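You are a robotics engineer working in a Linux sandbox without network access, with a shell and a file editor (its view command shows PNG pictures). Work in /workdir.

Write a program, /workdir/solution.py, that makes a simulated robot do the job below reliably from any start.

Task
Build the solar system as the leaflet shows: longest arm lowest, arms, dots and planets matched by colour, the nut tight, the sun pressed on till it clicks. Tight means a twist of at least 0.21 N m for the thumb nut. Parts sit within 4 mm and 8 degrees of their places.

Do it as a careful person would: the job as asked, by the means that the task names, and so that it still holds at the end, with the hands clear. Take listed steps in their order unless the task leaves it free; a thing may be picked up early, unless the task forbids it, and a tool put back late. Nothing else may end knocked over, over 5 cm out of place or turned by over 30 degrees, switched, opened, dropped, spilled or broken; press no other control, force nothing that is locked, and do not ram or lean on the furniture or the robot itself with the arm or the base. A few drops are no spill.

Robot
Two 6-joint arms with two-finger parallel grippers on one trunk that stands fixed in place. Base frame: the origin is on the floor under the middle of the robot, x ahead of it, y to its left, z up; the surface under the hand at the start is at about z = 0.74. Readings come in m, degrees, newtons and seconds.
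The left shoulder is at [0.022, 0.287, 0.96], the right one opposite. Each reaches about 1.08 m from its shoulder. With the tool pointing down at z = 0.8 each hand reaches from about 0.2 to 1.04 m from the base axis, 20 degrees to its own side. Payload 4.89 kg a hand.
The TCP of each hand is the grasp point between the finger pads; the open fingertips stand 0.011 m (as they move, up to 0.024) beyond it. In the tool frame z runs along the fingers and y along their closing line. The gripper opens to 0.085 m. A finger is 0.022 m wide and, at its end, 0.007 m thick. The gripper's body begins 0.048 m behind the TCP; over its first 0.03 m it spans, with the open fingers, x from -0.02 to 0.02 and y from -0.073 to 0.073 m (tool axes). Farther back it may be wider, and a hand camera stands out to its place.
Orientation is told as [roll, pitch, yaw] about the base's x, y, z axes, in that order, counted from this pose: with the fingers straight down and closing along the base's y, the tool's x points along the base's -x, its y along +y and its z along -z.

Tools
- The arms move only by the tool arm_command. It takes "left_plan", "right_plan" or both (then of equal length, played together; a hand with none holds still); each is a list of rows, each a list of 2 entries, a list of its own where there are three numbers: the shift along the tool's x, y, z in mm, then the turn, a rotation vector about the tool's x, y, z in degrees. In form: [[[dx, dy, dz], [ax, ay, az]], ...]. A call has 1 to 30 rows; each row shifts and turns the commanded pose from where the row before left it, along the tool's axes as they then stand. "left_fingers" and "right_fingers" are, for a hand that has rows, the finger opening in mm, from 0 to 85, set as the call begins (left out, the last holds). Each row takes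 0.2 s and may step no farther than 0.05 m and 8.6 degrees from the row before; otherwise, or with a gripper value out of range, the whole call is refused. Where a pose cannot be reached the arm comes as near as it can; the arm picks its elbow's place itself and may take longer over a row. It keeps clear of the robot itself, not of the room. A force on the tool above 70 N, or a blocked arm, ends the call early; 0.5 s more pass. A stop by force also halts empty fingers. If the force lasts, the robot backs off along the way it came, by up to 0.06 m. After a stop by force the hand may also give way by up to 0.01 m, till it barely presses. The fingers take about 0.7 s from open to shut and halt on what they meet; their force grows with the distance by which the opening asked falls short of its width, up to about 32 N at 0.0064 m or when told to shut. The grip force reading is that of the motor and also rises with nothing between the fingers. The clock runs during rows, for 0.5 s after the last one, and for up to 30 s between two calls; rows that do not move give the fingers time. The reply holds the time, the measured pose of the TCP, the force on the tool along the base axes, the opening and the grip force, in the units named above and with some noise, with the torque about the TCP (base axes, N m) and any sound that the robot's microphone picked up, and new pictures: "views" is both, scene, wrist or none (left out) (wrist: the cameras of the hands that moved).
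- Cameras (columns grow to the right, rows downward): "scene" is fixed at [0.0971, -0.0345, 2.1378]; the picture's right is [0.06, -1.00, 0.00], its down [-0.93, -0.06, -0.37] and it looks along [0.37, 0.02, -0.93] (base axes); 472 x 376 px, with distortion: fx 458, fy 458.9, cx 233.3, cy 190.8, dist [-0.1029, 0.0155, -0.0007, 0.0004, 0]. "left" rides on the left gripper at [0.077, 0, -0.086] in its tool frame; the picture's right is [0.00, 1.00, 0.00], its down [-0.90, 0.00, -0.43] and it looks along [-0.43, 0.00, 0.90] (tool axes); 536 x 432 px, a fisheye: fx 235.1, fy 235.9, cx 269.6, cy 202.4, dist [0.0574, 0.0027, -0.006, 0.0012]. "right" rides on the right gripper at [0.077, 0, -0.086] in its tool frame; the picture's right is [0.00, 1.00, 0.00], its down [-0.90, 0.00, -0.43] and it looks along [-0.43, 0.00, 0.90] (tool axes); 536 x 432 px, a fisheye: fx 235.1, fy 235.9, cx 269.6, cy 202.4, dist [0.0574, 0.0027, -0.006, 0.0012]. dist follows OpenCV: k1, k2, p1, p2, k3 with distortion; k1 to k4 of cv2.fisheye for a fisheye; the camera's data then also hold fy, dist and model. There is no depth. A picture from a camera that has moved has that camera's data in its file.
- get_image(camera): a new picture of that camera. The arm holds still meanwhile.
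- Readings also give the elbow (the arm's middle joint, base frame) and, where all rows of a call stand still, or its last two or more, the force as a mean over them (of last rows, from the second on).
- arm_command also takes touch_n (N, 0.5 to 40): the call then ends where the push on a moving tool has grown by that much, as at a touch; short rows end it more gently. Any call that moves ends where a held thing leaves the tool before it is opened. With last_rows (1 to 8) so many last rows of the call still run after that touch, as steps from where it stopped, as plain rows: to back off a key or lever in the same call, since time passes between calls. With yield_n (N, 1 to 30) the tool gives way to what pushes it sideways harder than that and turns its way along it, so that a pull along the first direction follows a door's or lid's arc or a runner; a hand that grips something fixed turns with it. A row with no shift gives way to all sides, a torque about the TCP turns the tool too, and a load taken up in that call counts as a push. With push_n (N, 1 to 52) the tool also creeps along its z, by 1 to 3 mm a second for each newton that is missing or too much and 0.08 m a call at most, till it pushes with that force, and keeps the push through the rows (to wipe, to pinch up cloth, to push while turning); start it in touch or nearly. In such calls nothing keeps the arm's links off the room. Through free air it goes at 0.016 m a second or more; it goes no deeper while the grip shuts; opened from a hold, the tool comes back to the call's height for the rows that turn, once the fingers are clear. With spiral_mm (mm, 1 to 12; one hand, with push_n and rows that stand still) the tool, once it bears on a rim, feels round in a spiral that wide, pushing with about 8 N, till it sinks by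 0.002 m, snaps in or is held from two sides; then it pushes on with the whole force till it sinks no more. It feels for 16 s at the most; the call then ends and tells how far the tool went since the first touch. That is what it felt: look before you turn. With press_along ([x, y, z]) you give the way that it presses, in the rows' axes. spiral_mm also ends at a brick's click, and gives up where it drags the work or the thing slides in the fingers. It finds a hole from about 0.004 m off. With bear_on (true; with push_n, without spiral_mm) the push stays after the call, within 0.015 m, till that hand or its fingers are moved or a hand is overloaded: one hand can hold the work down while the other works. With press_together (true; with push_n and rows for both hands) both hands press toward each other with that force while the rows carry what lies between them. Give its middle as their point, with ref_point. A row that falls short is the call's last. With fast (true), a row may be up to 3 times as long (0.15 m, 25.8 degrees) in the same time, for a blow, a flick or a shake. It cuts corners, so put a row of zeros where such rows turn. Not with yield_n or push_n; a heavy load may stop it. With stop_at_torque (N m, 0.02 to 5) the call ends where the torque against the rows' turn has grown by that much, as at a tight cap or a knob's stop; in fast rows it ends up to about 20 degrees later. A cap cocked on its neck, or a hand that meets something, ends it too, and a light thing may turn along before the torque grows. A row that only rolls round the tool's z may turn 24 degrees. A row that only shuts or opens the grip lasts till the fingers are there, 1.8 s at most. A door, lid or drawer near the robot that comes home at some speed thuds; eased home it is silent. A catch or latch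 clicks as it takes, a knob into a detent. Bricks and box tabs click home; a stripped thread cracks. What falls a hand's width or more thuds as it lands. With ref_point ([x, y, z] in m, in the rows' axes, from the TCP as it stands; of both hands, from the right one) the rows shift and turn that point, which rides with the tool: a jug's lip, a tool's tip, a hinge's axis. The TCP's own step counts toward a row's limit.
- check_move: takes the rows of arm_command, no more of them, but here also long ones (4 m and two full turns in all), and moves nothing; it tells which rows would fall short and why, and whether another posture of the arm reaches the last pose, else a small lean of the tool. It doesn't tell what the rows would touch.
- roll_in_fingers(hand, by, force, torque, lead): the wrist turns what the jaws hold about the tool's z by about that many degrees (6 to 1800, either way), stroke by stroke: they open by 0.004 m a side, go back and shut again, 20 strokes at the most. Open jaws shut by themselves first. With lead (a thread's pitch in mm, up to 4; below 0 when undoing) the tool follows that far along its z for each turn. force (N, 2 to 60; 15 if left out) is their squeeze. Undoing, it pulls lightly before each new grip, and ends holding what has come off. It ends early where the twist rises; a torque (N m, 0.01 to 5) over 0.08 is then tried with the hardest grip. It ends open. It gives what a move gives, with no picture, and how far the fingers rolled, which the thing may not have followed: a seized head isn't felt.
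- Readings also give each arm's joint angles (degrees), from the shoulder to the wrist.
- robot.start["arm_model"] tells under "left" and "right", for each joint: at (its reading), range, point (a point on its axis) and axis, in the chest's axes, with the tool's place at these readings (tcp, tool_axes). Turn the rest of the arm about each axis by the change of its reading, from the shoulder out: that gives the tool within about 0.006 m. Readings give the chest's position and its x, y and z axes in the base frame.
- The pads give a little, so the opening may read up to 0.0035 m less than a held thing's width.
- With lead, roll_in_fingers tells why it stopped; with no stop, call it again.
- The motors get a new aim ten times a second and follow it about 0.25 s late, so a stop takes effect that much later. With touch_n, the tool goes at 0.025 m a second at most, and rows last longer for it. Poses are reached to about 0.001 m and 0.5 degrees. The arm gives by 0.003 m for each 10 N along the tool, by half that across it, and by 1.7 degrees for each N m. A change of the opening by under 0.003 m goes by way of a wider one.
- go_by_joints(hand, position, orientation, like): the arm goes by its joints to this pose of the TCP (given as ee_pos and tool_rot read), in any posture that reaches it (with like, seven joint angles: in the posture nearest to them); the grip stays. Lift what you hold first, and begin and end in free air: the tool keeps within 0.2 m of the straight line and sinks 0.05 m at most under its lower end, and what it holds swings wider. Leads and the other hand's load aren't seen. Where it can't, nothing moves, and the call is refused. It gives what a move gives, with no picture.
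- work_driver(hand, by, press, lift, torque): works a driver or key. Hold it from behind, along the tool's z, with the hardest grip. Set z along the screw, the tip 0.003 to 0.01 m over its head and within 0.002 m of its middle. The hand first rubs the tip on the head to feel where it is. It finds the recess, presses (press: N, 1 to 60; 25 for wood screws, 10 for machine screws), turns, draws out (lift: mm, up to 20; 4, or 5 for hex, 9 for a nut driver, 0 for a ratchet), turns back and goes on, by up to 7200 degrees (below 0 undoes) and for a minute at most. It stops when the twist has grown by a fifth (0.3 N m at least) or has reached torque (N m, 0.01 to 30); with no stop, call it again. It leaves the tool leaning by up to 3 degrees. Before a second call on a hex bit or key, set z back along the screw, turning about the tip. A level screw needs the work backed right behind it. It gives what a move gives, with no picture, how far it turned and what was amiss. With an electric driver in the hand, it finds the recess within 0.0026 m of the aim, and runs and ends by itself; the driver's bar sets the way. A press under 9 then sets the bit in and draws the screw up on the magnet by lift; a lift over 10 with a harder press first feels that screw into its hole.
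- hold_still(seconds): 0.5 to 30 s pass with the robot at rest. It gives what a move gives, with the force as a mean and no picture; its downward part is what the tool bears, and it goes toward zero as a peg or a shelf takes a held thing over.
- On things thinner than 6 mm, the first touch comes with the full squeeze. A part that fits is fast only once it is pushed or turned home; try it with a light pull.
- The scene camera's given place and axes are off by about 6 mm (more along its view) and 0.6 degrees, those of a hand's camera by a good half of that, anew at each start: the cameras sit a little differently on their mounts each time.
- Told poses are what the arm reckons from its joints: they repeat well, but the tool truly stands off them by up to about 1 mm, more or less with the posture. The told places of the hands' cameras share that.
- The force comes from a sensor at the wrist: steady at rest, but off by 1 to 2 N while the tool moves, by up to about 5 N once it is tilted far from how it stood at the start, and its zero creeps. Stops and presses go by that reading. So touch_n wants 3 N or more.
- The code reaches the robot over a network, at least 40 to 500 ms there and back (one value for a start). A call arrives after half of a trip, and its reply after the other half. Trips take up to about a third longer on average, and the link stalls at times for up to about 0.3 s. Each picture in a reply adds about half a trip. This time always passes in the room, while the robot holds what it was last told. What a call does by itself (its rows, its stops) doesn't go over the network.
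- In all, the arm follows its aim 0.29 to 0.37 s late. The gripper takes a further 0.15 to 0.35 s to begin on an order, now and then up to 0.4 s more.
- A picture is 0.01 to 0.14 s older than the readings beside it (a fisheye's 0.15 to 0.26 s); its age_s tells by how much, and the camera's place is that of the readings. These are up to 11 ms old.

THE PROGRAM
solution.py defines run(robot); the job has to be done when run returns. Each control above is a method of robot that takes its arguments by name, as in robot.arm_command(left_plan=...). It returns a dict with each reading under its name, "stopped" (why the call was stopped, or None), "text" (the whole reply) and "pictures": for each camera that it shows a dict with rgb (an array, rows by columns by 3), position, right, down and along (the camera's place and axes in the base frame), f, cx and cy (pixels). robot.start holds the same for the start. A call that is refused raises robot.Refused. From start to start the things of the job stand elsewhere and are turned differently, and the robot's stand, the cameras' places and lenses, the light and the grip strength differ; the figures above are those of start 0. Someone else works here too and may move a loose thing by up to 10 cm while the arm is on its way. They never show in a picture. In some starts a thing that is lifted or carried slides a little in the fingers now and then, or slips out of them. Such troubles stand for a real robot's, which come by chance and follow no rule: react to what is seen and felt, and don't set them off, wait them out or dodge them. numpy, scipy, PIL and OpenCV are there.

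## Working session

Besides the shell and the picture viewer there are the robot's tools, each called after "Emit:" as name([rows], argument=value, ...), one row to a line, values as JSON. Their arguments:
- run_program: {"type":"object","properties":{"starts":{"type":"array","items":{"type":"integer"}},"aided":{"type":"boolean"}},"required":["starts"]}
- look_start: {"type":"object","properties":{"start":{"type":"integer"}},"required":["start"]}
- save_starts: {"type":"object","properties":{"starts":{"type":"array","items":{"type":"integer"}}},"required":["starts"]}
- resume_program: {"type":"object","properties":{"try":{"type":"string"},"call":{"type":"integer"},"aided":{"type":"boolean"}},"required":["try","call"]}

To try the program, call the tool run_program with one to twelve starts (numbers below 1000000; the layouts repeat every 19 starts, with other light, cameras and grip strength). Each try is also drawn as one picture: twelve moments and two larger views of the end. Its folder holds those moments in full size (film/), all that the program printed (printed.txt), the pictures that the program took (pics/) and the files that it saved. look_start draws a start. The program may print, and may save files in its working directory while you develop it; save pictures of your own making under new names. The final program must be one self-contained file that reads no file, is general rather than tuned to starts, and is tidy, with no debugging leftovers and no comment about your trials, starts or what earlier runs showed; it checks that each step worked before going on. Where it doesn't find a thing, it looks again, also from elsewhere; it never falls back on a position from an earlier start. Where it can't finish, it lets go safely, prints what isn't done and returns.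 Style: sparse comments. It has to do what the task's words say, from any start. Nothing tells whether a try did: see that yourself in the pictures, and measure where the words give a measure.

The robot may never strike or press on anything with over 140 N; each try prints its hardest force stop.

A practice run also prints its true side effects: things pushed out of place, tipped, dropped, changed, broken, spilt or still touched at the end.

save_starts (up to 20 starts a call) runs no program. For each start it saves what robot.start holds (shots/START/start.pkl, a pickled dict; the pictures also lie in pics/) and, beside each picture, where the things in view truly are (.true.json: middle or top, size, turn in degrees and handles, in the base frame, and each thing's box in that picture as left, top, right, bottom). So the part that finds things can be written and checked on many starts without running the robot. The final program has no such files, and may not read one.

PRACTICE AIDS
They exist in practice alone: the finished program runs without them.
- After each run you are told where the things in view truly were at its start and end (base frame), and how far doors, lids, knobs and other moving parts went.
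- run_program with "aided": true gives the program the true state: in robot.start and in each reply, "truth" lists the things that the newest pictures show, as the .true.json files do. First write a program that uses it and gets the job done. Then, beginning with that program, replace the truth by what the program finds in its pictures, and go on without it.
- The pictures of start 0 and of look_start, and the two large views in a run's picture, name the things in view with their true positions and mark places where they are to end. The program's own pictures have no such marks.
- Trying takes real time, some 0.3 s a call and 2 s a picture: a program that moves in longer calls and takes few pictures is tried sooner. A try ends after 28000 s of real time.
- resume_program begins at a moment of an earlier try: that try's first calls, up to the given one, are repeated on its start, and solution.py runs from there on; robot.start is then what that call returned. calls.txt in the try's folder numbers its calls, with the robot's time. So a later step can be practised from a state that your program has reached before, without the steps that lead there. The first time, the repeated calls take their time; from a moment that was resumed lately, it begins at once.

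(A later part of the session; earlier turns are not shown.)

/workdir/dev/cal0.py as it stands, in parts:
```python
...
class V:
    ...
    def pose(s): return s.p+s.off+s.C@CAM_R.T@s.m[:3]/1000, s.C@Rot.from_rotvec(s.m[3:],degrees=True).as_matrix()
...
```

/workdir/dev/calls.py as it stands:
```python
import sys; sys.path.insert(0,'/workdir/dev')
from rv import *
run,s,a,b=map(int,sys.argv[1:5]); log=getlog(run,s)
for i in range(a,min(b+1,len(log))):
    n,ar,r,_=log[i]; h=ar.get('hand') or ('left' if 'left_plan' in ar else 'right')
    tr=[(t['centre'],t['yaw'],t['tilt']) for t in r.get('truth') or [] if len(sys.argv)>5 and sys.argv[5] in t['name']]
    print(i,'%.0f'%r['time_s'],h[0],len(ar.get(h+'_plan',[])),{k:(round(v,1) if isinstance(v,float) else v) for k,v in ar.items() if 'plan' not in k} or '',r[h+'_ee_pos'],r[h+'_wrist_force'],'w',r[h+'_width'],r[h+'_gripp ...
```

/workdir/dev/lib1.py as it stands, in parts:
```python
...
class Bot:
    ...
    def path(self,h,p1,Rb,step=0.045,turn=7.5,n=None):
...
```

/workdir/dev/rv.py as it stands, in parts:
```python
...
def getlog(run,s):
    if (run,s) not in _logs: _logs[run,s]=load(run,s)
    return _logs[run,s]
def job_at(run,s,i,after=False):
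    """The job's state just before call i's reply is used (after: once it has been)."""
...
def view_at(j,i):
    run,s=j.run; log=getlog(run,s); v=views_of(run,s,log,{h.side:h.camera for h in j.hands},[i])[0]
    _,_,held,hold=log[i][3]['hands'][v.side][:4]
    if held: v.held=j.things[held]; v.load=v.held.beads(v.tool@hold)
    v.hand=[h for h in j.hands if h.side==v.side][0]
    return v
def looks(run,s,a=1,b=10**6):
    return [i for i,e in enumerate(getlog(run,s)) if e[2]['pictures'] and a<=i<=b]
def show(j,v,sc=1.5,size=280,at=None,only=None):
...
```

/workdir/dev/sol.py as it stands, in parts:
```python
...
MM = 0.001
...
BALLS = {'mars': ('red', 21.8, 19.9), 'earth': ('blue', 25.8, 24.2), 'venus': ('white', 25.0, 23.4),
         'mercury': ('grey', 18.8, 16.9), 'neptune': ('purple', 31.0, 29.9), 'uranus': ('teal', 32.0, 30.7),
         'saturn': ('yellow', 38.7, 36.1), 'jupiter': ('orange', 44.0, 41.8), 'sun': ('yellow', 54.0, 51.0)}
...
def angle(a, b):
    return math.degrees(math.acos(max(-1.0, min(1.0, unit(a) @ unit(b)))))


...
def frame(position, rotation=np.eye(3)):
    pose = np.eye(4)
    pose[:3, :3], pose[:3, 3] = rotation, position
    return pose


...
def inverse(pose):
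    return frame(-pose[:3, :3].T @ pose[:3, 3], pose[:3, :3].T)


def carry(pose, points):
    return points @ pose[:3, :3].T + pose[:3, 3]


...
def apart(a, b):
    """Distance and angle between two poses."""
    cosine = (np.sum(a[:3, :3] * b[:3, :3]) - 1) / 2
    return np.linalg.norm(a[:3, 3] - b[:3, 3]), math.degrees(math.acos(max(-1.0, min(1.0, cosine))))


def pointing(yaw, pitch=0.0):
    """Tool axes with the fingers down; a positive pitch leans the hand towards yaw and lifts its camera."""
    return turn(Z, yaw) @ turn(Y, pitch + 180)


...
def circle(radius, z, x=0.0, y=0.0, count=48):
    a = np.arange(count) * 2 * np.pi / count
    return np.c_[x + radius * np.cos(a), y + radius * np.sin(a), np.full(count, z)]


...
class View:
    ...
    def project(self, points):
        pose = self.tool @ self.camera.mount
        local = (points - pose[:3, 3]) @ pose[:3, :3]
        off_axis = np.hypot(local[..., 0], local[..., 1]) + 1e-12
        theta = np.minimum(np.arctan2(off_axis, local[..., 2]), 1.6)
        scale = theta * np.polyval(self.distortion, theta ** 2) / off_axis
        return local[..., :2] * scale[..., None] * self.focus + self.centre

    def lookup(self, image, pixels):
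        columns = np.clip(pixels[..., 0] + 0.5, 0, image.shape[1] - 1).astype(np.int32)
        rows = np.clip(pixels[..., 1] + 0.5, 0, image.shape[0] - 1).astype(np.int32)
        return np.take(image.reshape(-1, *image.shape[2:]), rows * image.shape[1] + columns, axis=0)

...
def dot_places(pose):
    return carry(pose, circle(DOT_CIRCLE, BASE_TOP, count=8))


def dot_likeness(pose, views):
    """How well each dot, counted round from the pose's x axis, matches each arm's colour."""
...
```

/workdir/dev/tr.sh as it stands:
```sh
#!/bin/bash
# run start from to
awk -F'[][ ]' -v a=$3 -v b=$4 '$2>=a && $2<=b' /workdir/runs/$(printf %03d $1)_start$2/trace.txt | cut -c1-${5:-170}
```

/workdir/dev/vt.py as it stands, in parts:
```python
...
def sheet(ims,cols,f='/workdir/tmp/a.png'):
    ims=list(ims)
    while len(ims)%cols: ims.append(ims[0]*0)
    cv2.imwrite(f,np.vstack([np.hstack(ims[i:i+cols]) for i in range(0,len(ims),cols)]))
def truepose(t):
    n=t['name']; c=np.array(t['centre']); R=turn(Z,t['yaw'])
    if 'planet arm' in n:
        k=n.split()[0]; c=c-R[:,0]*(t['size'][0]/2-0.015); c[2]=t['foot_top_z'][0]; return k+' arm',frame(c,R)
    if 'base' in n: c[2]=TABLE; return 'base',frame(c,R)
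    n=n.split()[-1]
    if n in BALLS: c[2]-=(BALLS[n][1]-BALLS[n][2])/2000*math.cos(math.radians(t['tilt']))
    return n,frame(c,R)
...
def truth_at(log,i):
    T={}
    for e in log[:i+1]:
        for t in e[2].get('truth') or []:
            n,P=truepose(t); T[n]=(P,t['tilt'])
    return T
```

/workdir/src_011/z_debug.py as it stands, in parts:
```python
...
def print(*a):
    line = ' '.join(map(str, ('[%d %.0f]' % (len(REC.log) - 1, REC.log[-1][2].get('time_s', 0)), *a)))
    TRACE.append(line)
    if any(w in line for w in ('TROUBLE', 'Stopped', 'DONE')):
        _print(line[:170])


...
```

```bash
cd /workdir && dev/tr.sh 12 95 196 206 150; python3 dev/calls.py 12 95 198 208 teal | cut -c1-170; cat > tmp/t7.py <<'E'
import sys,glob; sys.path.insert(0,'dev')
from rv import *
ims=[]
for run in (11,12):
  for d in sorted(glob.glob('runs/%03d_start*'%run)):
    s=int(d.split('start')[1]); L=looks(run,s,41,55); j=job_at(run,s,56)
    V=[view_at(j,i) for i in L]; pose=j.base.pose
    spots = dot_places(pose)[:, None] + circle(7 * MM, 0, count=8)
    raw=np.median(np.concatenate([v.lookup(v.rgb,v.project(spots)) for v in V],1),1)
    M=dot_likeness(pose,V); a=linear_sum_assignment(-M.T)[1]
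    print(s,a,M[a,range(8)].min().round(2),' '.join('%d,%d,%d'%tuple(raw[k]) for k in a),(1/V[0].gain).round())
    if s==95: ims.append(show(j,V[3],2,200,only=[]))
j=job_at(12,95,203,True); 
for i in looks(12,95,196,206): ims.append(show(job_at(12,95,i,True),view_at(job_at(12,95,i,True),i),1,400,only=[]))
sheet(ims,4)
E
python3 tmp/t7.py
```

```text
[200 539]  hold teal arm 0.66/0.84 [-0.04  0.08 -0.03] [-0.01 -0.    0.01] [1.26 0.14 1.74] [-0.32 11.96  0.32] SLID
[203 550]  hold teal arm 0.72/0.76 [0.29 0.14 0.22] [-0.4  -0.    0.62] 
[205 553]  hold teal arm 0.72/0.81 [0.06 0.19 0.04] [ 0.04  0.   -0.06] 
[206 555] mount teal arm cost 1.7 tilt 33
198 536 l 2 {'left_fingers': 0.0} [0.5663, 0.2583, 0.7662] [0.1, -0.2, -5.4] w 0.03 43.3   ([0.551, 0.179, 0.8], -101.0, 0)
199 538 l 5  [0.5667, 0.2583, 0.821] [0.1, -0.4, -5.8] w 0.03 43.6   ([0.551, 0.179, 0.855], -101.0, 0)
200 539 l 1 {'views': 'wrist'} [0.5666, 0.2583, 0.8208] [-0.1, -0.5, -5.6] w 0.03 43.4   ([0.551, 0.179, 0.855], -101.0, 0)
201 546 l 30  [0.6896, 0.0787, 0.9902] [-0.4, 0.1, 1.5] w 0.03 43.4   ([0.718, 0.162, 0.983], 65.0, 31)
202 549 l 7  [0.7118, 0.0468, 0.9752] [0.2, -0.4, 2.7] w 0.03 44.4   ([0.774, 0.109, 0.986], 45.0, 16)
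203 550 l 1 {'views': 'wrist'} [0.7118, 0.0468, 0.9753] [0.2, -0.7, 2.5] w 0.03 43.4   ([0.774, 0.109, 0.986], 45.0, 16)
204 552 l 3  [0.7109, 0.0465, 0.9413] [-0.1, -0.1, 2.6] w 0.03 43.4   ([0.773, 0.109, 0.953], 45.0, 15)
205 553 l 1 {'views': 'wrist'} [0.7109, 0.0464, 0.9414] [-0.2, 0.0, 2.5] w 0.03 43.8   ([0.773, 0.109, 0.953], 45.0, 15)
206 555 l 3  [0.711, 0.0462, 0.9299] [-0.2, 0.1, 2.8] w 0.03 43.4   ([0.773, 0.109, 0.941], 45.0, 16)
207 558 l 14 {'touch_n': 4} [0.7109, 0.0461, 0.9101] [0.2, 0.0, 2.7] w 0.03 43.7   ([0.773, 0.109, 0.921], 45.0, 16)
208 563 l 26 {'touch_n': 12, 'yield_n': 3} [0.7125, 0.0476, 0.88] [-0.5, 0.3, 3.6] w 0.03 44.3 stopped in row 21 (left hand): the force  ([0.774, 0.11, 0.892], 45.0, 15)
13 [6 1 4 7 2 5 0 3] 0.45 129,107,205 103,200,199 251,232,134 240,165,99 217,90,80 84,126,211 251,245,234 191,185,179 [144. 143. 144.]
14 [7 2 5 0 3 6 1 4] 0.44 128,118,215 102,199,203 241,241,156 206,157,105 199,95,89 82,133,217 237,246,251 187,192,193 [142. 151. 154.]
16 [3 6 1 4 7 2 5 0] 0.42 104,81,153 99,175,162 235,195,97 214,135,77 198,81,67 64,99,159 249,234,211 171,158,145 [128. 121. 113.]
18 [0 3 6 1 4 7 2 5] 0.38 102,88,173 92,178,181 225,206,115 202,143,89 190,86,78 67,104,175 236,237,231 164,164,163 [112. 116. 115.]
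2 [3 6 1 4 7 2 5 0] 0.48 133,111,201 109,196,190 241,214,116 242,175,110 212,95,86 87,124,191 255,251,245 176,169,160 [144. 142. 139.]
3 [5 0 3 6 1 4 7 2] 0.43 140,120,221 96,186,188 236,225,145 233,178,120 215,95,86 90,134,214 243,245,247 194,190,188 [132. 134. 135.]
4 [3 6 1 4 7 2 5 0] 0.51 123,103,189 97,185,181 229,210,121 218,157,94 197,85,73 73,115,187 236,237,228 169,168,162 [165. 167. 164.]
7 [0 3 6 1 4 7 2 5] 0.41 147,121,234 132,247,248 254,254,168 249,200,130 236,114,103 98,149,236 255,255,255 235,228,224 [160. 160. 161.]
100 [7 2 5 0 3 6 1 4] 0.41 146,124,217 120,218,213 255,246,162 231,160,104 230,104,93 104,145,223 255,255,255 207,198,190 [149. 146. 143.]
101 [4 7 2 5 0 3 6 1] 0.43 146,129,213 112,201,195 239,225,139 239,184,128 203,90,83 104,139,207 246,245,238 179,176,167 [134. 135. 130.]
103 [6 1 4 7 2 5 0 3] 0.46 115,95,178 91,178,171 221,209,126 210,152,90 192,86,73 75,114,182 231,229,219 179,174,164 [134. 134. 131.]
104 [6 1 4 7 2 5 0 3] 0.4 125,112,199 95,178,180 228,214,132 209,155,108 189,93,93 87,124,202 211,213,206 170,171,171 [125. 130. 130.]
105 [7 2 5 0 3 6 1 4] 0.45 132,110,203 109,195,190 253,235,136 240,168,100 213,96,86 86,131,208 255,255,245 186,180,172 [140. 140. 136.]
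106 [6 1 4 7 2 5 0 3] 0.41 122,99,184 90,171,165 241,208,115 224,154,92 198,84,73 86,117,184 241,231,218 177,168,159 [136. 132. 126.]
95 [6 1 7 0 2 5 4 3] 0.0 167,139,243 133,249,245 251,211,129 255,255,255 241,117,101 114,169,244 254,254,172 246,239,227 [191. 191. 187.]
96 [2 5 0 3 6 1 4 7] 0.4 133,114,214 112,202,204 228,204,120 235,177,115 213,102,95 86,127,207 248,252,250 181,179,179 [125. 128. 128.]
```

View /workdir/tmp/a.png

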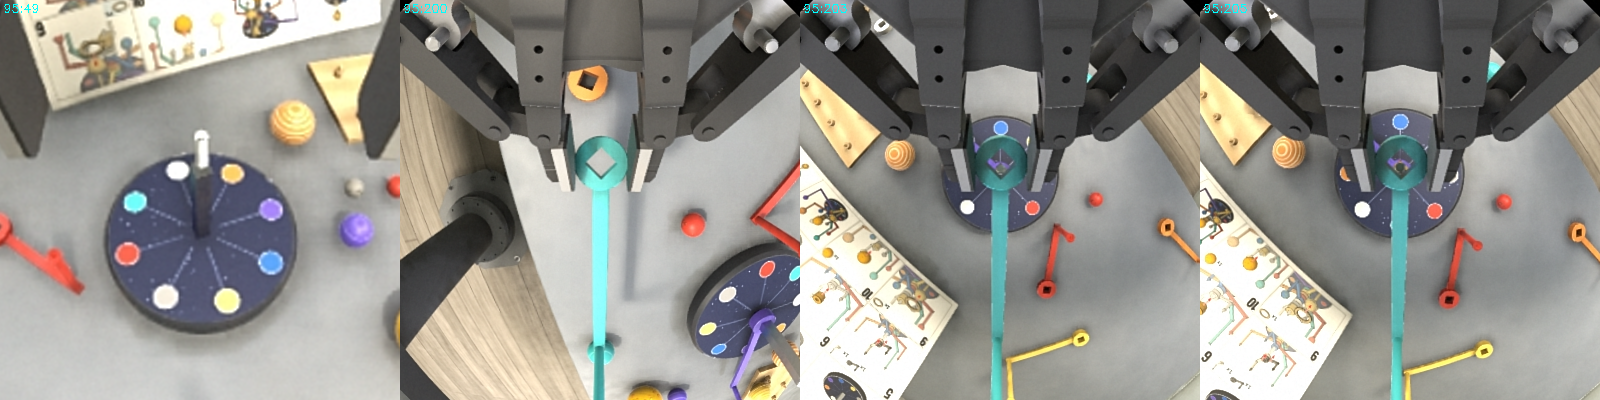

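```bash
cd /workdir && cat > dev/slides.py <<'E'
import sys,glob; sys.path.insert(0,'/workdir/dev')
from rv import *
for run in map(int,sys.argv[1:]):
  for d in sorted(glob.glob('/workdir/runs/%03d_start*'%run)):
    s=int(d.split('start')[1]); log=getlog(run,s); prev=None; T=0; N=0
    for i,e in enumerate(log):
        if not e[3]: continue
        H=[(h,v[2]) for h,v in e[3]['hands'].items() if v[2]]
        if not H: prev=None; t0=e[2]['time_s']; continue
        h,n=H[0]
        def rel(r):
            t=[t for t in r.get('truth') or [] if truepose(t)[0]==n]
            if not t: return None
            P=frame(r[h+'_ee_pos'],Rotation.from_euler('xyz',r[h+'_tool_rot'],degrees=True).as_matrix()@pointing(0))
            return carry(inverse(P),np.array(t[0]['centre'])),t[0]['tilt'],P,t[0]['yaw']
        a,b=rel(log[i-1][2]),rel(e[2])
        if 'left the tool' in e[2]['text'] and e[1].get(h+'_fingers')!=0: print(run,s,i,n,'SLIP after %.0f s'%(e[2]['time_s']-t0),log[i-1][2][h+'_ee_pos'],e[2][h+'_ee_pos']); continue
        if a and b and 'touch_n' not in e[1] and (n in BALLS or apart(a[2],b[2])[1]<3):
            dd=(b[0]-a[0])/MM
            if np.linalg.norm(dd)>3.2: print(run,s,i,n,'slide after %.0f s'%(e[2]['time_s']-t0),b[2][:3,:3]@dd,a[1],b[1],a[3],b[3],log[i-1][2][h+'_width'],e[2][h+'_width'])
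E
python3 dev/slides.py 10 11 12; grep SLID runs/012_start*/trace.txt | cut -c10-170
```

```text
10 12 141 red arm slide after 2 s [-0.35 -7.97 -8.41] 0 12 -151.0 -150.0 0.0299 0.0299
10 12 143 red arm slide after 5 s [-0.48 -5.04 -8.7 ] 12 22 -150.0 -150.0 0.0299 0.0297
11 14 85 orange arm SLIP after 2 s [0.6656, 0.2461, 0.7657] [0.665, 0.2458, 0.8156]
11 14 302 nut SLIP after 55 s [0.5003, -0.4205, 1.0297] [0.66, -0.4002, 1.0297]
11 18 205 white arm slide after 2 s [-43.3  -1.8 -68.8] 0 90 -78.0 -59.0 0.03 0.0
11 18 206 white arm SLIP after 3 s [0.4477, -0.199, 0.8182] [0.4477, -0.199, 0.8181]
11 4 163 red arm SLIP after 2 s [0.7844, 0.3248, 0.7689] [0.7847, 0.3246, 0.8187]
11 4 244 white arm SLIP after 6 s [0.7139, -0.1189, 0.8172] [0.7439, -0.033, 0.9909]
12 100 147 red arm slide after 2 s [  1.8  -7.9 -54.8] 0 0 99.0 100.0 0.0299 0.0
12 100 552 grey arm SLIP after 160 s [0.5917, 0.4458, 0.8584] [0.592, 0.4465, 0.8144]
12 103 249 grey arm SLIP after 2 s [0.5644, -0.4038, 0.7656] [0.5643, -0.4039, 0.8213]
12 103 436 uranus slide after 2 s [ 4.9  4.  -1. ] 124 149 68.0 59.0 0.0396 0.0
12 103 577 neptune slide after 2 s [-3. -4. -1.] 65 49 138.0 136.0 0.0372 0.0
12 103 742 jupiter SLIP after 7 s [0.8368, -0.5316, 0.8302] [0.807, -0.1206, 0.9801]
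12 105 68 uranus slide after 2 s [ 130. -412.  -33.] 34 108 143.0 -146.0 0.0396 0.0
12 105 399 mars slide after 2 s [ 0.95 -0.45 -3.4 ] 0 0 77.0 75.0 0.0292 0.0
12 105 659 neptune SLIP after 2 s [0.8563, -0.3503, 0.7699] [0.8562, -0.3506, 0.8253]
12 95 124 purple arm SLIP after 6 s [0.6771, 0.3201, 0.8212] [0.681, 0.2973, 0.9902]
12 95 240 teal arm slide after 90 s [ 4.91 -0.84 -2.51] 43 45 96.0 91.0 0.03 0.0297
12 96 743 jupiter slide after 2 s [ 8.93 24.74 -1.17] 64 133 144.0 -179.0 0.0507 0.0
start100/trace.txt:[469 1240]  hold grey arm 0.65/0.89 [ 0.09 -0.36  0.07] [-0.23  0.    0.49] [ 0.3  -0.06  0.86] [-0.99  8.41  2.07] SLID
start103/trace.txt:[725 2001]  hold saturn 0.74/0.91 [-0.01  0.42 -0.01] [0. 0. 0.] [-0.18  0.37  0.32] [-0.   -7.45 -0.  ] SLID
start106/trace.txt:[165 403]  hold yellow arm 0.66/0.85 [ 0.18 -0.4   0.13] [ 0.07 -0.   -0.1 ] [ 1.75 -0.4   0.14] [ 0.07  7.35 -0.11] SLID
start106/trace.txt:[520 1218]  hold saturn 0.80/0.98 [0.2  0.16 0.15] [0. 0. 0.] [ 0.17  0.18 -0.57] [ 0.   -3.87  0.  ] SLID
start95/trace.txt:[200 539]  hold teal arm 0.66/0.84 [-0.04  0.08 -0.03] [-0.01 -0.    0.01] [1.26 0.14 1.74] [-0.32 11.96  0.32] SLID
start95/trace.txt:[265 691]  hold teal arm 0.35/0.84 [-0.67  0.24 -0.52] [-0.13 -0.    0.19] [-2.26  0.14 -0.21] [-2.66 -6.06  4.3 ] SLID
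start95/trace.txt:[399 1029]  hold yellow arm 0.64/0.84 [0.12 0.24 0.09] [-0.37 -0.    0.53] [1.35 0.23 0.56] [-0.26  7.62  0.43] SLID
start95/trace.txt:[414 1070]  hold yellow arm 0.65/0.86 [0.16 0.2  0.12] [-0.29 -0.    0.42] [1.34 0.18 0.35] [-0.22  6.31  0.37] SLID
```

```bash
cd /workdir && cat > tmp/t8.py <<'E'
import sys,glob; sys.path.insert(0,'dev')
from rv import *
for run,s,i in [(11,14,66),(12,103,725),(12,106,165),(12,106,520),(12,95,265),(12,95,399),(12,95,414)]:
    log=getlog(run,s); out=[]
    for after in (0,1):
        j=job_at(run,s,i,after); h=[h for h in j.hands if h.held][0]; out.append(round(angle((h.pose@h.hold)[:3,2],Z),1))
    print(s,i,h.held.name,out,truth_at(log,i)[h.held.name][1])
E
python3 tmp/t8.py; python3 dev/calls.py 11 14 61 68 purple | cut -c1-160;  python3 dev/calls.py 10 12 139 146 red | cut -c1-160
```

```text
14 66 purple arm [0.1, 0.1] 0
103 725 saturn [0.2, 7.2] 3
106 165 yellow arm [24.5, 17.2] 23
106 520 saturn [0.3, 3.9] 4
95 265 teal arm [0.1, 6.0] 12
95 399 yellow arm [0.1, 7.6] 0
95 414 yellow arm [0.0, 6.3] 0
61 165 l 14 {'touch_n': 5} [0.7238, 0.2675, 0.7666] [-2.9, 5.3, -1.4] w 0.0421 0.1   ([0.718, 0.357, 0.806], 95.0, 0)
62 167 l 2 {'left_fingers': 0.0} [0.7238, 0.2675, 0.7666] [-2.6, 5.2, -1.4] w 0.0297 34.1   ([0.718, 0.357, 0.806], 95.0, 0)
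63 169 l 5  [0.7234, 0.2671, 0.8165] [-2.7, 5.7, -1.6] w 0.0297 33.5   ([0.718, 0.357, 0.856], 95.0, 0)
64 170 l 1 {'views': 'wrist'} [0.7234, 0.2671, 0.8164] [-2.6, 5.6, -1.8] w 0.0297 33.8   ([0.718, 0.357, 0.856], 95.0, 0)
65 177 l 30  [0.6611, 0.132, 1.0602] [-0.2, -1.7, 0.5] w 0.0297 33.9   ([0.654, 0.033, 1.062], -82.0, 33)
66 180 l 10  [0.6458, 0.098, 0.9741] [-0.5, -2.7, 0.8] w 0.0297 34.2   ([0.692, 0.02, 1.013], -58.0, 0)
67 181 l 1 {'views': 'wrist'} [0.6458, 0.098, 0.9743] [-0.6, -2.5, 1.2] w 0.0297 33.8   ([0.692, 0.019, 1.013], -58.0, 0)
68 182 l 3  [0.6457, 0.0972, 0.9393] [-0.5, -2.7, 0.9] w 0.0297 33.9   ([0.692, 0.019, 0.978], -58.0, 0)
139 372 l 14 {'touch_n': 5} [0.6742, 0.2136, 0.7648] [-0.5, 1.8, 0.0] w 0.0423 0.0   ([0.63, 0.18, 0.782], -151.0, 0)
140 373 l 2 {'left_fingers': 0.0} [0.6742, 0.2136, 0.7648] [-0.4, 1.6, -0.2] w 0.0299 33.7   ([0.63, 0.18, 0.782], -151.0, 0)
141 375 l 5  [0.6746, 0.2135, 0.8142] [0.8, 1.6, -8.0] w 0.0299 33.9   ([0.63, 0.172, 0.823], -150.0, 12)
142 376 l 1 {'views': 'wrist'} [0.6746, 0.2134, 0.8137] [-0.6, 2.6, -6.7] w 0.0299 33.7   ([0.629, 0.172, 0.823], -150.0, 12)
143 379 l 7  [0.675, 0.2135, 0.9813] [-0.9, 2.1, -1.4] w 0.0297 34.3   ([0.629, 0.167, 0.982], -150.0, 22)
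144 383 l 18  [0.4999, 0.4204, 1.0309] [0.3, -0.6, -0.6] w 0.0297 34.0   ([0.482, 0.461, 0.983], 78.0, 77)
145 384 l 1 {'views': 'wrist'} [0.4999, 0.4204, 1.0308] [0.4, -0.8, -0.6] w 0.0297 33.5   ([0.482, 0.461, 0.983], 78.0, 77)
146 387 l 7  [0.6602, 0.3991, 1.0296] [0.4, -0.4, -0.4] w 0.0297 33.7   ([0.643, 0.44, 0.981], 78.0, 77)
```

```bash
cd /workdir && grep SLID runs/011_start*/trace.txt | cut -c1-60; python3 dev/calls.py 11 4 61 67 purple | cut -c1-160; python3 dev/calls.py 11 2 329 335 venus | cut -c1-160; dev/tr.sh 12 106 150 182 130 | grep -v " hold\|hole from\|slide"; python3 - <<'E'
import sys,glob; sys.path.insert(0,'dev')
from rv import *
log=getlog(12,106); prev={}
for i,e in enumerate(log[:700]):
    for t in e[2].get('truth') or []:
        if 'base' in t['name'] or 'purple' in t['name']:
            k=(t['centre'],t['tilt'])
            if k!=prev.get(t['name']) and i>75: print(i,t['name'][:8],k,end='; ')
            prev[t['name']]=k
E
```

```text
runs/011_start16/trace.txt:[334 1090]  hold venus 0.74/0.96 
runs/011_start4/trace.txt:[66 167]  hold purple arm 0.04/0.6
61 157 l 14 {'touch_n': 5} [0.7176, 0.3318, 0.7675] [-0.1, -1.0, -0.8] w 0.0423 0.1   ([0.726, 0.406, 0.806], 83.0, 0)
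62 158 l 2 {'left_fingers': 0.0} [0.7177, 0.3318, 0.7677] [-0.1, -1.1, -0.1] w 0.03 20.6   ([0.726, 0.406, 0.806], 83.0, 0)
63 160 l 5  [0.7173, 0.3319, 0.8177] [-0.3, -1.0, -1.0] w 0.03 20.4   ([0.726, 0.406, 0.856], 83.0, 0)
64 161 l 1 {'views': 'wrist'} [0.7173, 0.3319, 0.8175] [0.1, -0.7, -1.3] w 0.03 21.1   ([0.726, 0.406, 0.856], 83.0, 0)
65 166 l 17  [0.7966, 0.1327, 0.9763] [0.6, -0.6, -2.2] w 0.03 20.8   ([0.727, 0.162, 1.014], 157.0, 0)
66 167 l 1 {'views': 'wrist'} [0.7966, 0.1327, 0.9765] [0.6, -1.0, -2.5] w 0.03 20.4   ([0.727, 0.162, 1.015], 157.0, 0)
67 171 l 15  [0.7276, 0.2584, 0.8655] [0.2, -0.7, -1.0] w 0.03 20.9   ([0.727, 0.332, 0.906], 90.0, 2)
329 1039 l 16  [0.4217, 0.5004, 1.0815] [0.4, 0.1, -0.1] w 0.0848 0.0   ([0.522, 0.001, 1.031], -171.0, 75)
330 1044 r 19  [0.6339, 0.0016, 0.9697] [-0.9, 1.4, 0.6] w 0.0244 26.5   ([0.634, 0.002, 0.955], -111.0, 1)
331 1045 r 1 {'views': 'wrist'} [0.6339, 0.0015, 0.9698] [-0.9, 1.7, 0.4] w 0.0244 26.7   ([0.634, 0.002, 0.955], -111.0, 1)
332 1047 r 3  [0.6354, 0.0028, 0.9361] [-0.7, 1.1, 0.9] w 0.0244 26.7   ([0.635, 0.003, 0.921], -111.0, 0)
333 1048 r 1 {'views': 'wrist'} [0.6354, 0.0028, 0.9362] [-0.5, 1.1, 0.9] w 0.0244 26.6   ([0.635, 0.003, 0.921], -111.0, 0)
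334 1050 r 3  [0.6344, 0.0022, 0.9254] [-0.6, 2.4, 0.9] w 0.0244 27.2   ([0.634, 0.002, 0.91], -111.0, 0)
335 1054 r 17 {'touch_n': 3.5} [0.6354, 0.0023, 0.9113] [-0.9, 2.1, 1.2] w 0.0244 27.1 stopped in row 16 (right hand): the forc  ([0.635, 0.002, 0.896], -111.0,
[159 392] pick yellow arm left mount cost 1.3 tilt 11 share 0.86 
[170 410] mount yellow arm cost 1.2 tilt 27
[173 426]  down 0 left 1.3 [ 0.5 -0.6  0.6] [0.05 0.21] [-0.01  0.23 -0.13]
[176 430]  seated yellow arm 0.82 [-0.13 -0.07 -0.06] [0.17 0.   0.26]
[181 445] pick venus right aside cost 0.6 tilt -0 share 1.00 
77 purple p ([0.569, 0.465, 0.806], 0); 78 purple p ([0.568, 0.464, 0.86], 0); 80 purple p ([0.577, -0.066, 1.026], 1); 81 purple p ([0.579, -0.068, 1.011], 1); 83 purple p ([0.58, -0.068, 0.978], 1); 85 purple p ([0.58, -0.068, 0.967], 0); 86 purple p ([0.58, -0.068, 0.947], 1); 87 purple p ([0.58, -0.067, 0.895], 1); 88 purple p ([0.58, -0.067, 0.843], 1); 89 purple p ([0.58, -0.067, 0.828], 0); 90 purple p ([0.58, -0.068, 0.828], 1); 106 purple p ([0.58, -0.068, 0.828], 2); 107 purple p ([0.58, -0.069, 0.828], 2); 108 purple p ([0.58, -0.066, 0.828], 0); 
```

```bash
cd /workdir && cat > tmp/t8.py <<'E'
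import sys,glob; sys.path.insert(0,'/workdir/dev')
from rv import *
N=0
for run in map(int,sys.argv[1:]):
  for d in sorted(glob.glob('/workdir/runs/%03d_start*'%run)):
    s=int(d.split('start')[1]); log=getlog(run,s); ref=None
    for i,e in enumerate(log):
        if not e[3]: continue
        H=[(h,v[2]) for h,v in e[3]['hands'].items() if v[2]]
        if not H: ref=None; done=False; continue
        h,n=H[0]
        def rel(r):
            t=[t for t in r.get('truth') or [] if truepose(t)[0]==n]
            if not t: return None
            P=frame(r[h+'_ee_pos'],Rotation.from_euler('xyz',r[h+'_tool_rot'],degrees=True).as_matrix()@pointing(0))
            return carry(inverse(P),truepose(t[0])[1][:3,3]),t[0]['tilt'],P
        if ref is None: ref=rel(log[i-1][2])
        if 'touch_n' in e[1] and not done:
            done=True; b=rel(log[i-1][2])
            if ref and b:
                N+=1; dd=b[2][:3,:3]@(b[0]-ref[0])/MM
                if (np.linalg.norm(dd)>2.2 or b[1]>2) and ref[1]<2: print(run,s,i,n,dd,ref[1],b[1])
print(N)
ims=[show(job_at(11,4,i,True),view_at(job_at(11,4,i,True),i),1.1,400,only=['purple arm']) for i in (59,64,66)]
sheet(ims,3)
E
python3 tmp/t8.py 10 11 12; dev/tr.sh 11 4 56 70
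```

```text
10 0 103 purple arm [  1.58  -6.25 -14.67] 0 5
10 0 145 yellow arm [-0.12  0.3  -3.04] 0 1
10 0 165 orange arm [ 1.64 -0.91 -4.26] 0 2
10 0 225 white arm [-0.21 -0.34 -1.24] 0 3
10 0 626 neptune [ 0.1  -0.4   0.26] 0 3
10 0 649 uranus [0.23 0.13 0.69] 1 3
10 1 71 purple arm [ -0.11   7.15 -22.77] 0 7
10 1 91 teal arm [ -4.55  -5.73 -22.63] 0 8
10 1 154 yellow arm [ 2.08 -0.6  -7.06] 0 3
10 1 193 red arm [-0.61 -1.8  -3.66] 0 2
10 1 214 blue arm [ 1.68  2.87 -7.82] 0 5
10 1 234 white arm [-2.33 -0.21 -6.86] 0 5
10 1 344 mars [-0.25 -0.   -0.24] 0 3
10 12 70 purple arm [  0.43   2.76 -10.18] 0 3
10 12 90 teal arm [ -3.99  -4.71 -16.93] 0 6
10 12 173 red arm [  4.25  -4.74 -18.72] 0 12
10 15 71 purple arm [-2.99 -1.13 -6.78] 0 3
10 15 187 purple arm [ -5.48   1.   -17.06] 0 6
11 14 71 purple arm [ 1.45 -2.26 -2.24] 0 1
11 18 154 red arm [ 2.27 -0.31 -0.13] 0 0
11 18 192 blue arm [ 0.9   0.49 -4.28] 0 3
11 4 150 orange arm [-1.64 -3.69 -7.31] 0 3
12 103 195 red arm [ 1.16  1.34 -3.99] 0 3
12 103 542 venus [-0.08 -0.09 -0.8 ] 0 3
12 103 729 saturn [-0.04 -0.6   0.36] 0 4
12 105 113 purple arm [ 0.25  2.53 -1.02] 0 0
12 106 837 saturn [-2.4  -0.74  0.21] 1 2
12 106 1238 uranus [ 0.12 -1.01  1.03] 1 3
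12 95 207 teal arm [  9.02   9.66 -42.55] 0 16
12 95 402 yellow arm [ -0.17  -6.86 -18.96] 0 8
12 95 420 yellow arm [  3.91  -4.96 -16.83] 0 7
12 96 71 purple arm [-0.14  1.13 -2.07] 0 1
12 96 726 saturn [ 0.18 -0.58 -0.03] 1 5
266
[59 151] pick purple arm left mount cost 3.6 tilt -37 share 0.90
[64 161]  hold purple arm 0.40/0.00 [ 1.25 -0.2   0.82] [ 0.24 -0.    0.31] 
[66 167]  hold purple arm 0.04/0.63 [-0.09 -0.02 -0.06] [-0.11  0.   -0.15] [ 7.19 -0.27  3.6 ] [-0.87 -1.72 -1.13] SLID
[68 172]  hold purple arm 0.67/0.68 [0.02 0.02 0.01] [ 0.08 -0.    0.12] 
[68 172] aside purple arm [0.73 0.26 0.78] cost 3.4 tilt 0
```

View /workdir/tmp/a.png

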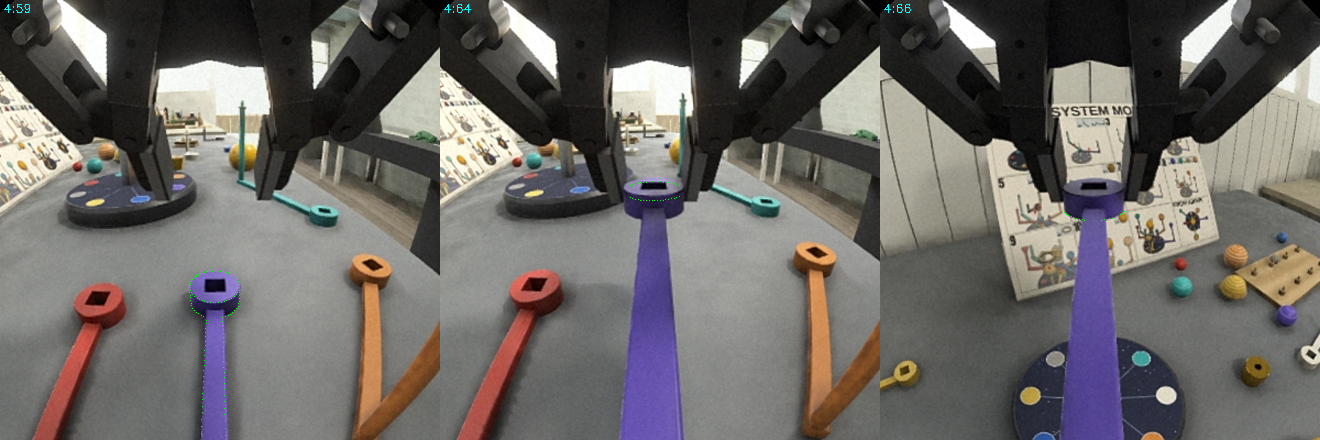

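```bash
cd /workdir && f() { echo "== $1"; dev/tr.sh 12 $1 $2 $3 100 | grep -v " hold\|hole from\|slide\|seated\|(made)" | sed 's/cost //; s/share //; s/^\[\([0-9]*\) [0-9]*\]/\1/; s/ inspect \(....\) dark \([-0-9.]*\) \[[^]]*\]/insp \2/' | tr -s ' ' | tr '\n' ';'; echo; }; f 96 743 922; f 103 742 891; f 105 659 758; f 100 208 335; f 96 236 280
```

```text
== 96
743 TROUBLE jupiter slipped out of the fingers;773 pick sun right aside 0.4 tilt 20 1.00 ;781 aside sun [0.68 0.14 0.78] 1.3 tilt 0;791 pick jupiter right aside 7.4 tilt 65 0.99 SLANT;799 insp 0.04 None;802 insp 0.02 None;804 insp 0.13 None;806 insp 0.03 None;808 insp 0.01 None;812 aside jupiter [ 0.85 -0.38 0.77] 2.3 tilt 90;820 pick jupiter right mount 2.7 tilt -20 1.00 ;828 insp 0.02 None;831 insp 0.03 None;833 insp 0.04 None;835 insp 0.02 None;837 insp 0.03 None;842 aside jupiter [ 0.83 -0.39 0.77] 2.1 tilt 90;848 moved jupiter 1.0 (np.float64(0.018492448369477204), 0.0);852 pick jupiter right mount 1.1 tilt -0 0.94 ;860 insp 0.02 None;863 insp 0.03 None;865 insp 0.02 None;867 insp 0.03 None;869 insp 0.02 None;873 aside jupiter [ 0.84 -0.38 0.77] 1.3 tilt 90;883 pick jupiter right mount 7.5 tilt 35 1.00 ;891 insp 0.03 None;894 insp 0.38 [0.97 0.23 0.1 ];897 aside jupiter [ 0.82 -0.37 0.77] 2.3 tilt 39;905 pick jupiter right mount 1.6 tilt -0 1.00 ;914 insp 0.14 None;917 insp 0.02 None;919 insp 0.04 None;921 insp 0.40 [-0.71 0.01 0.7 ];922 TROUBLE SKIP jupiter too many tries;
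== 103
742 TROUBLE jupiter slipped out of the fingers;772 pick ring right aside 0.6 tilt -1 0.93 ;780 TROUBLE ring slipped out of the fingers;813 pick ring right aside 0.4 tilt -0 0.99 ;820 aside ring [ 0.62 -0.28 0.76] 0.6 tilt 0;828 pick ring right aside 0.4 tilt -0 1.00 ;835 aside ring [ 0.62 -0.28 0.76] 0.6 tilt 0;843 pick ring right aside 0.5 tilt -0 0.99 ;850 aside ring [ 0.62 -0.28 0.76] 0.6 tilt 0;858 pick ring right aside 0.5 tilt -1 1.00 ;865 aside ring [ 0.62 -0.28 0.76] 0.6 tilt 0;873 pick ring right aside 0.5 tilt -0 1.00 ;880 aside ring [ 0.62 -0.28 0.76] 0.6 tilt 0;888 pick ring right aside 0.5 tilt -1 1.00 ;891 TROUBLE the fingers shut to 4 mm on ring;891 TROUBLE SKIP jupiter too many tries;
== 105
659 TROUBLE neptune slipped out of the fingers;694 pick neptune right aside 4.3 tilt -20 0.99 ;702 insp 0.04 None;705 insp 0.04 None;707 insp 0.03 None;709 insp 0.26 [-0.77 0.33 -0.54];712 aside neptune [0.51 0.02 0.76] 2.2 tilt 61;720 pick neptune right mount 2.1 tilt -0 0.99 ;729 insp 0.12 None;732 insp 0.06 None;734 insp 0.03 None;736 insp 0.28 [-0.83 -0.18 0.54];742 mount neptune 1.9 tilt 58;743 down [0. 0. 0.] left 8.6 [-0.9 2.9 -1.6];743 TROUBLE neptune does not find its seat;748 insp 0.16 [-0.79 -0.16 0.59];754 mount neptune 2.0 tilt 58;755 down [0. 0. 0.] left 0.3 [-0.2 3.1 -0.6];758 TROUBLE uranus is not in sight;
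== 100
208 TROUBLE blue arm slipped out of the fingers;238 gone [('saturn', np.float64(0.87), False)];240 gone [('saturn', np.float64(0.87), np.float64(0.001))];240 pick venus right aside 2.3 tilt 50 0.98 ;248 TROUBLE venus slipped out of the fingers;281 pick grey arm right aside 0.5 tilt 0 0.87 ;289 aside grey arm [0.65 0.01 0.77] 1.7 tilt 0;297 pick uranus right aside 0.5 tilt -0 1.00 ;302 TROUBLE no free place for uranus;306 TROUBLE uranus slipped out of the fingers;335 TROUBLE SKIP blue arm too many tries;
== 96
238 down 0 left -0.4 [-2. -1.7 13.9] [ 0.69 -0.57] [-0.3 -0.16 -0.36];243 moved grey arm 0.07574143274181264 (np.float64(0.0), 0.0);243 TROUBLE grey arm is not in sight;276 pick grey arm right mount 0.6 tilt 0 0.79 ;
```

```bash
cd /workdir && cat > tmp/t9.py <<'E'
import sys,glob; sys.path.insert(0,'dev')
from rv import *
log=getlog(12,96)
print([(i,truth_at(log,i)['jupiter'][1]) for i in (791,812,816,820,842,846,852,873,877,883,897,901,905)])
print([(i,truth_at(log,i)['jupiter'][1]) for i in (828,831,833,835,837,860,863,865,867,869)])
ims=[]
for i in (828,831,833,835,837,860,863,865,867,869,914,917,919,921,894):
    j=job_at(12,96,i); h=j.hands[1]; ims.append(show(j,view_at(j,i),2,130,(h.pose@h.hold)[:3,3],[]))
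sheet(ims,5)
E
python3 tmp/t9.py
```

```text
[(791, 133), (812, 105), (816, 102), (820, 102), (842, 121), (846, 117), (852, 117), (873, 117), (877, 117), (883, 117), (897, 39), (901, 46), (905, 46)]
[(828, 118), (831, 120), (833, 103), (835, 104), (837, 119), (860, 68), (863, 104), (865, 127), (867, 126), (869, 104)]
```

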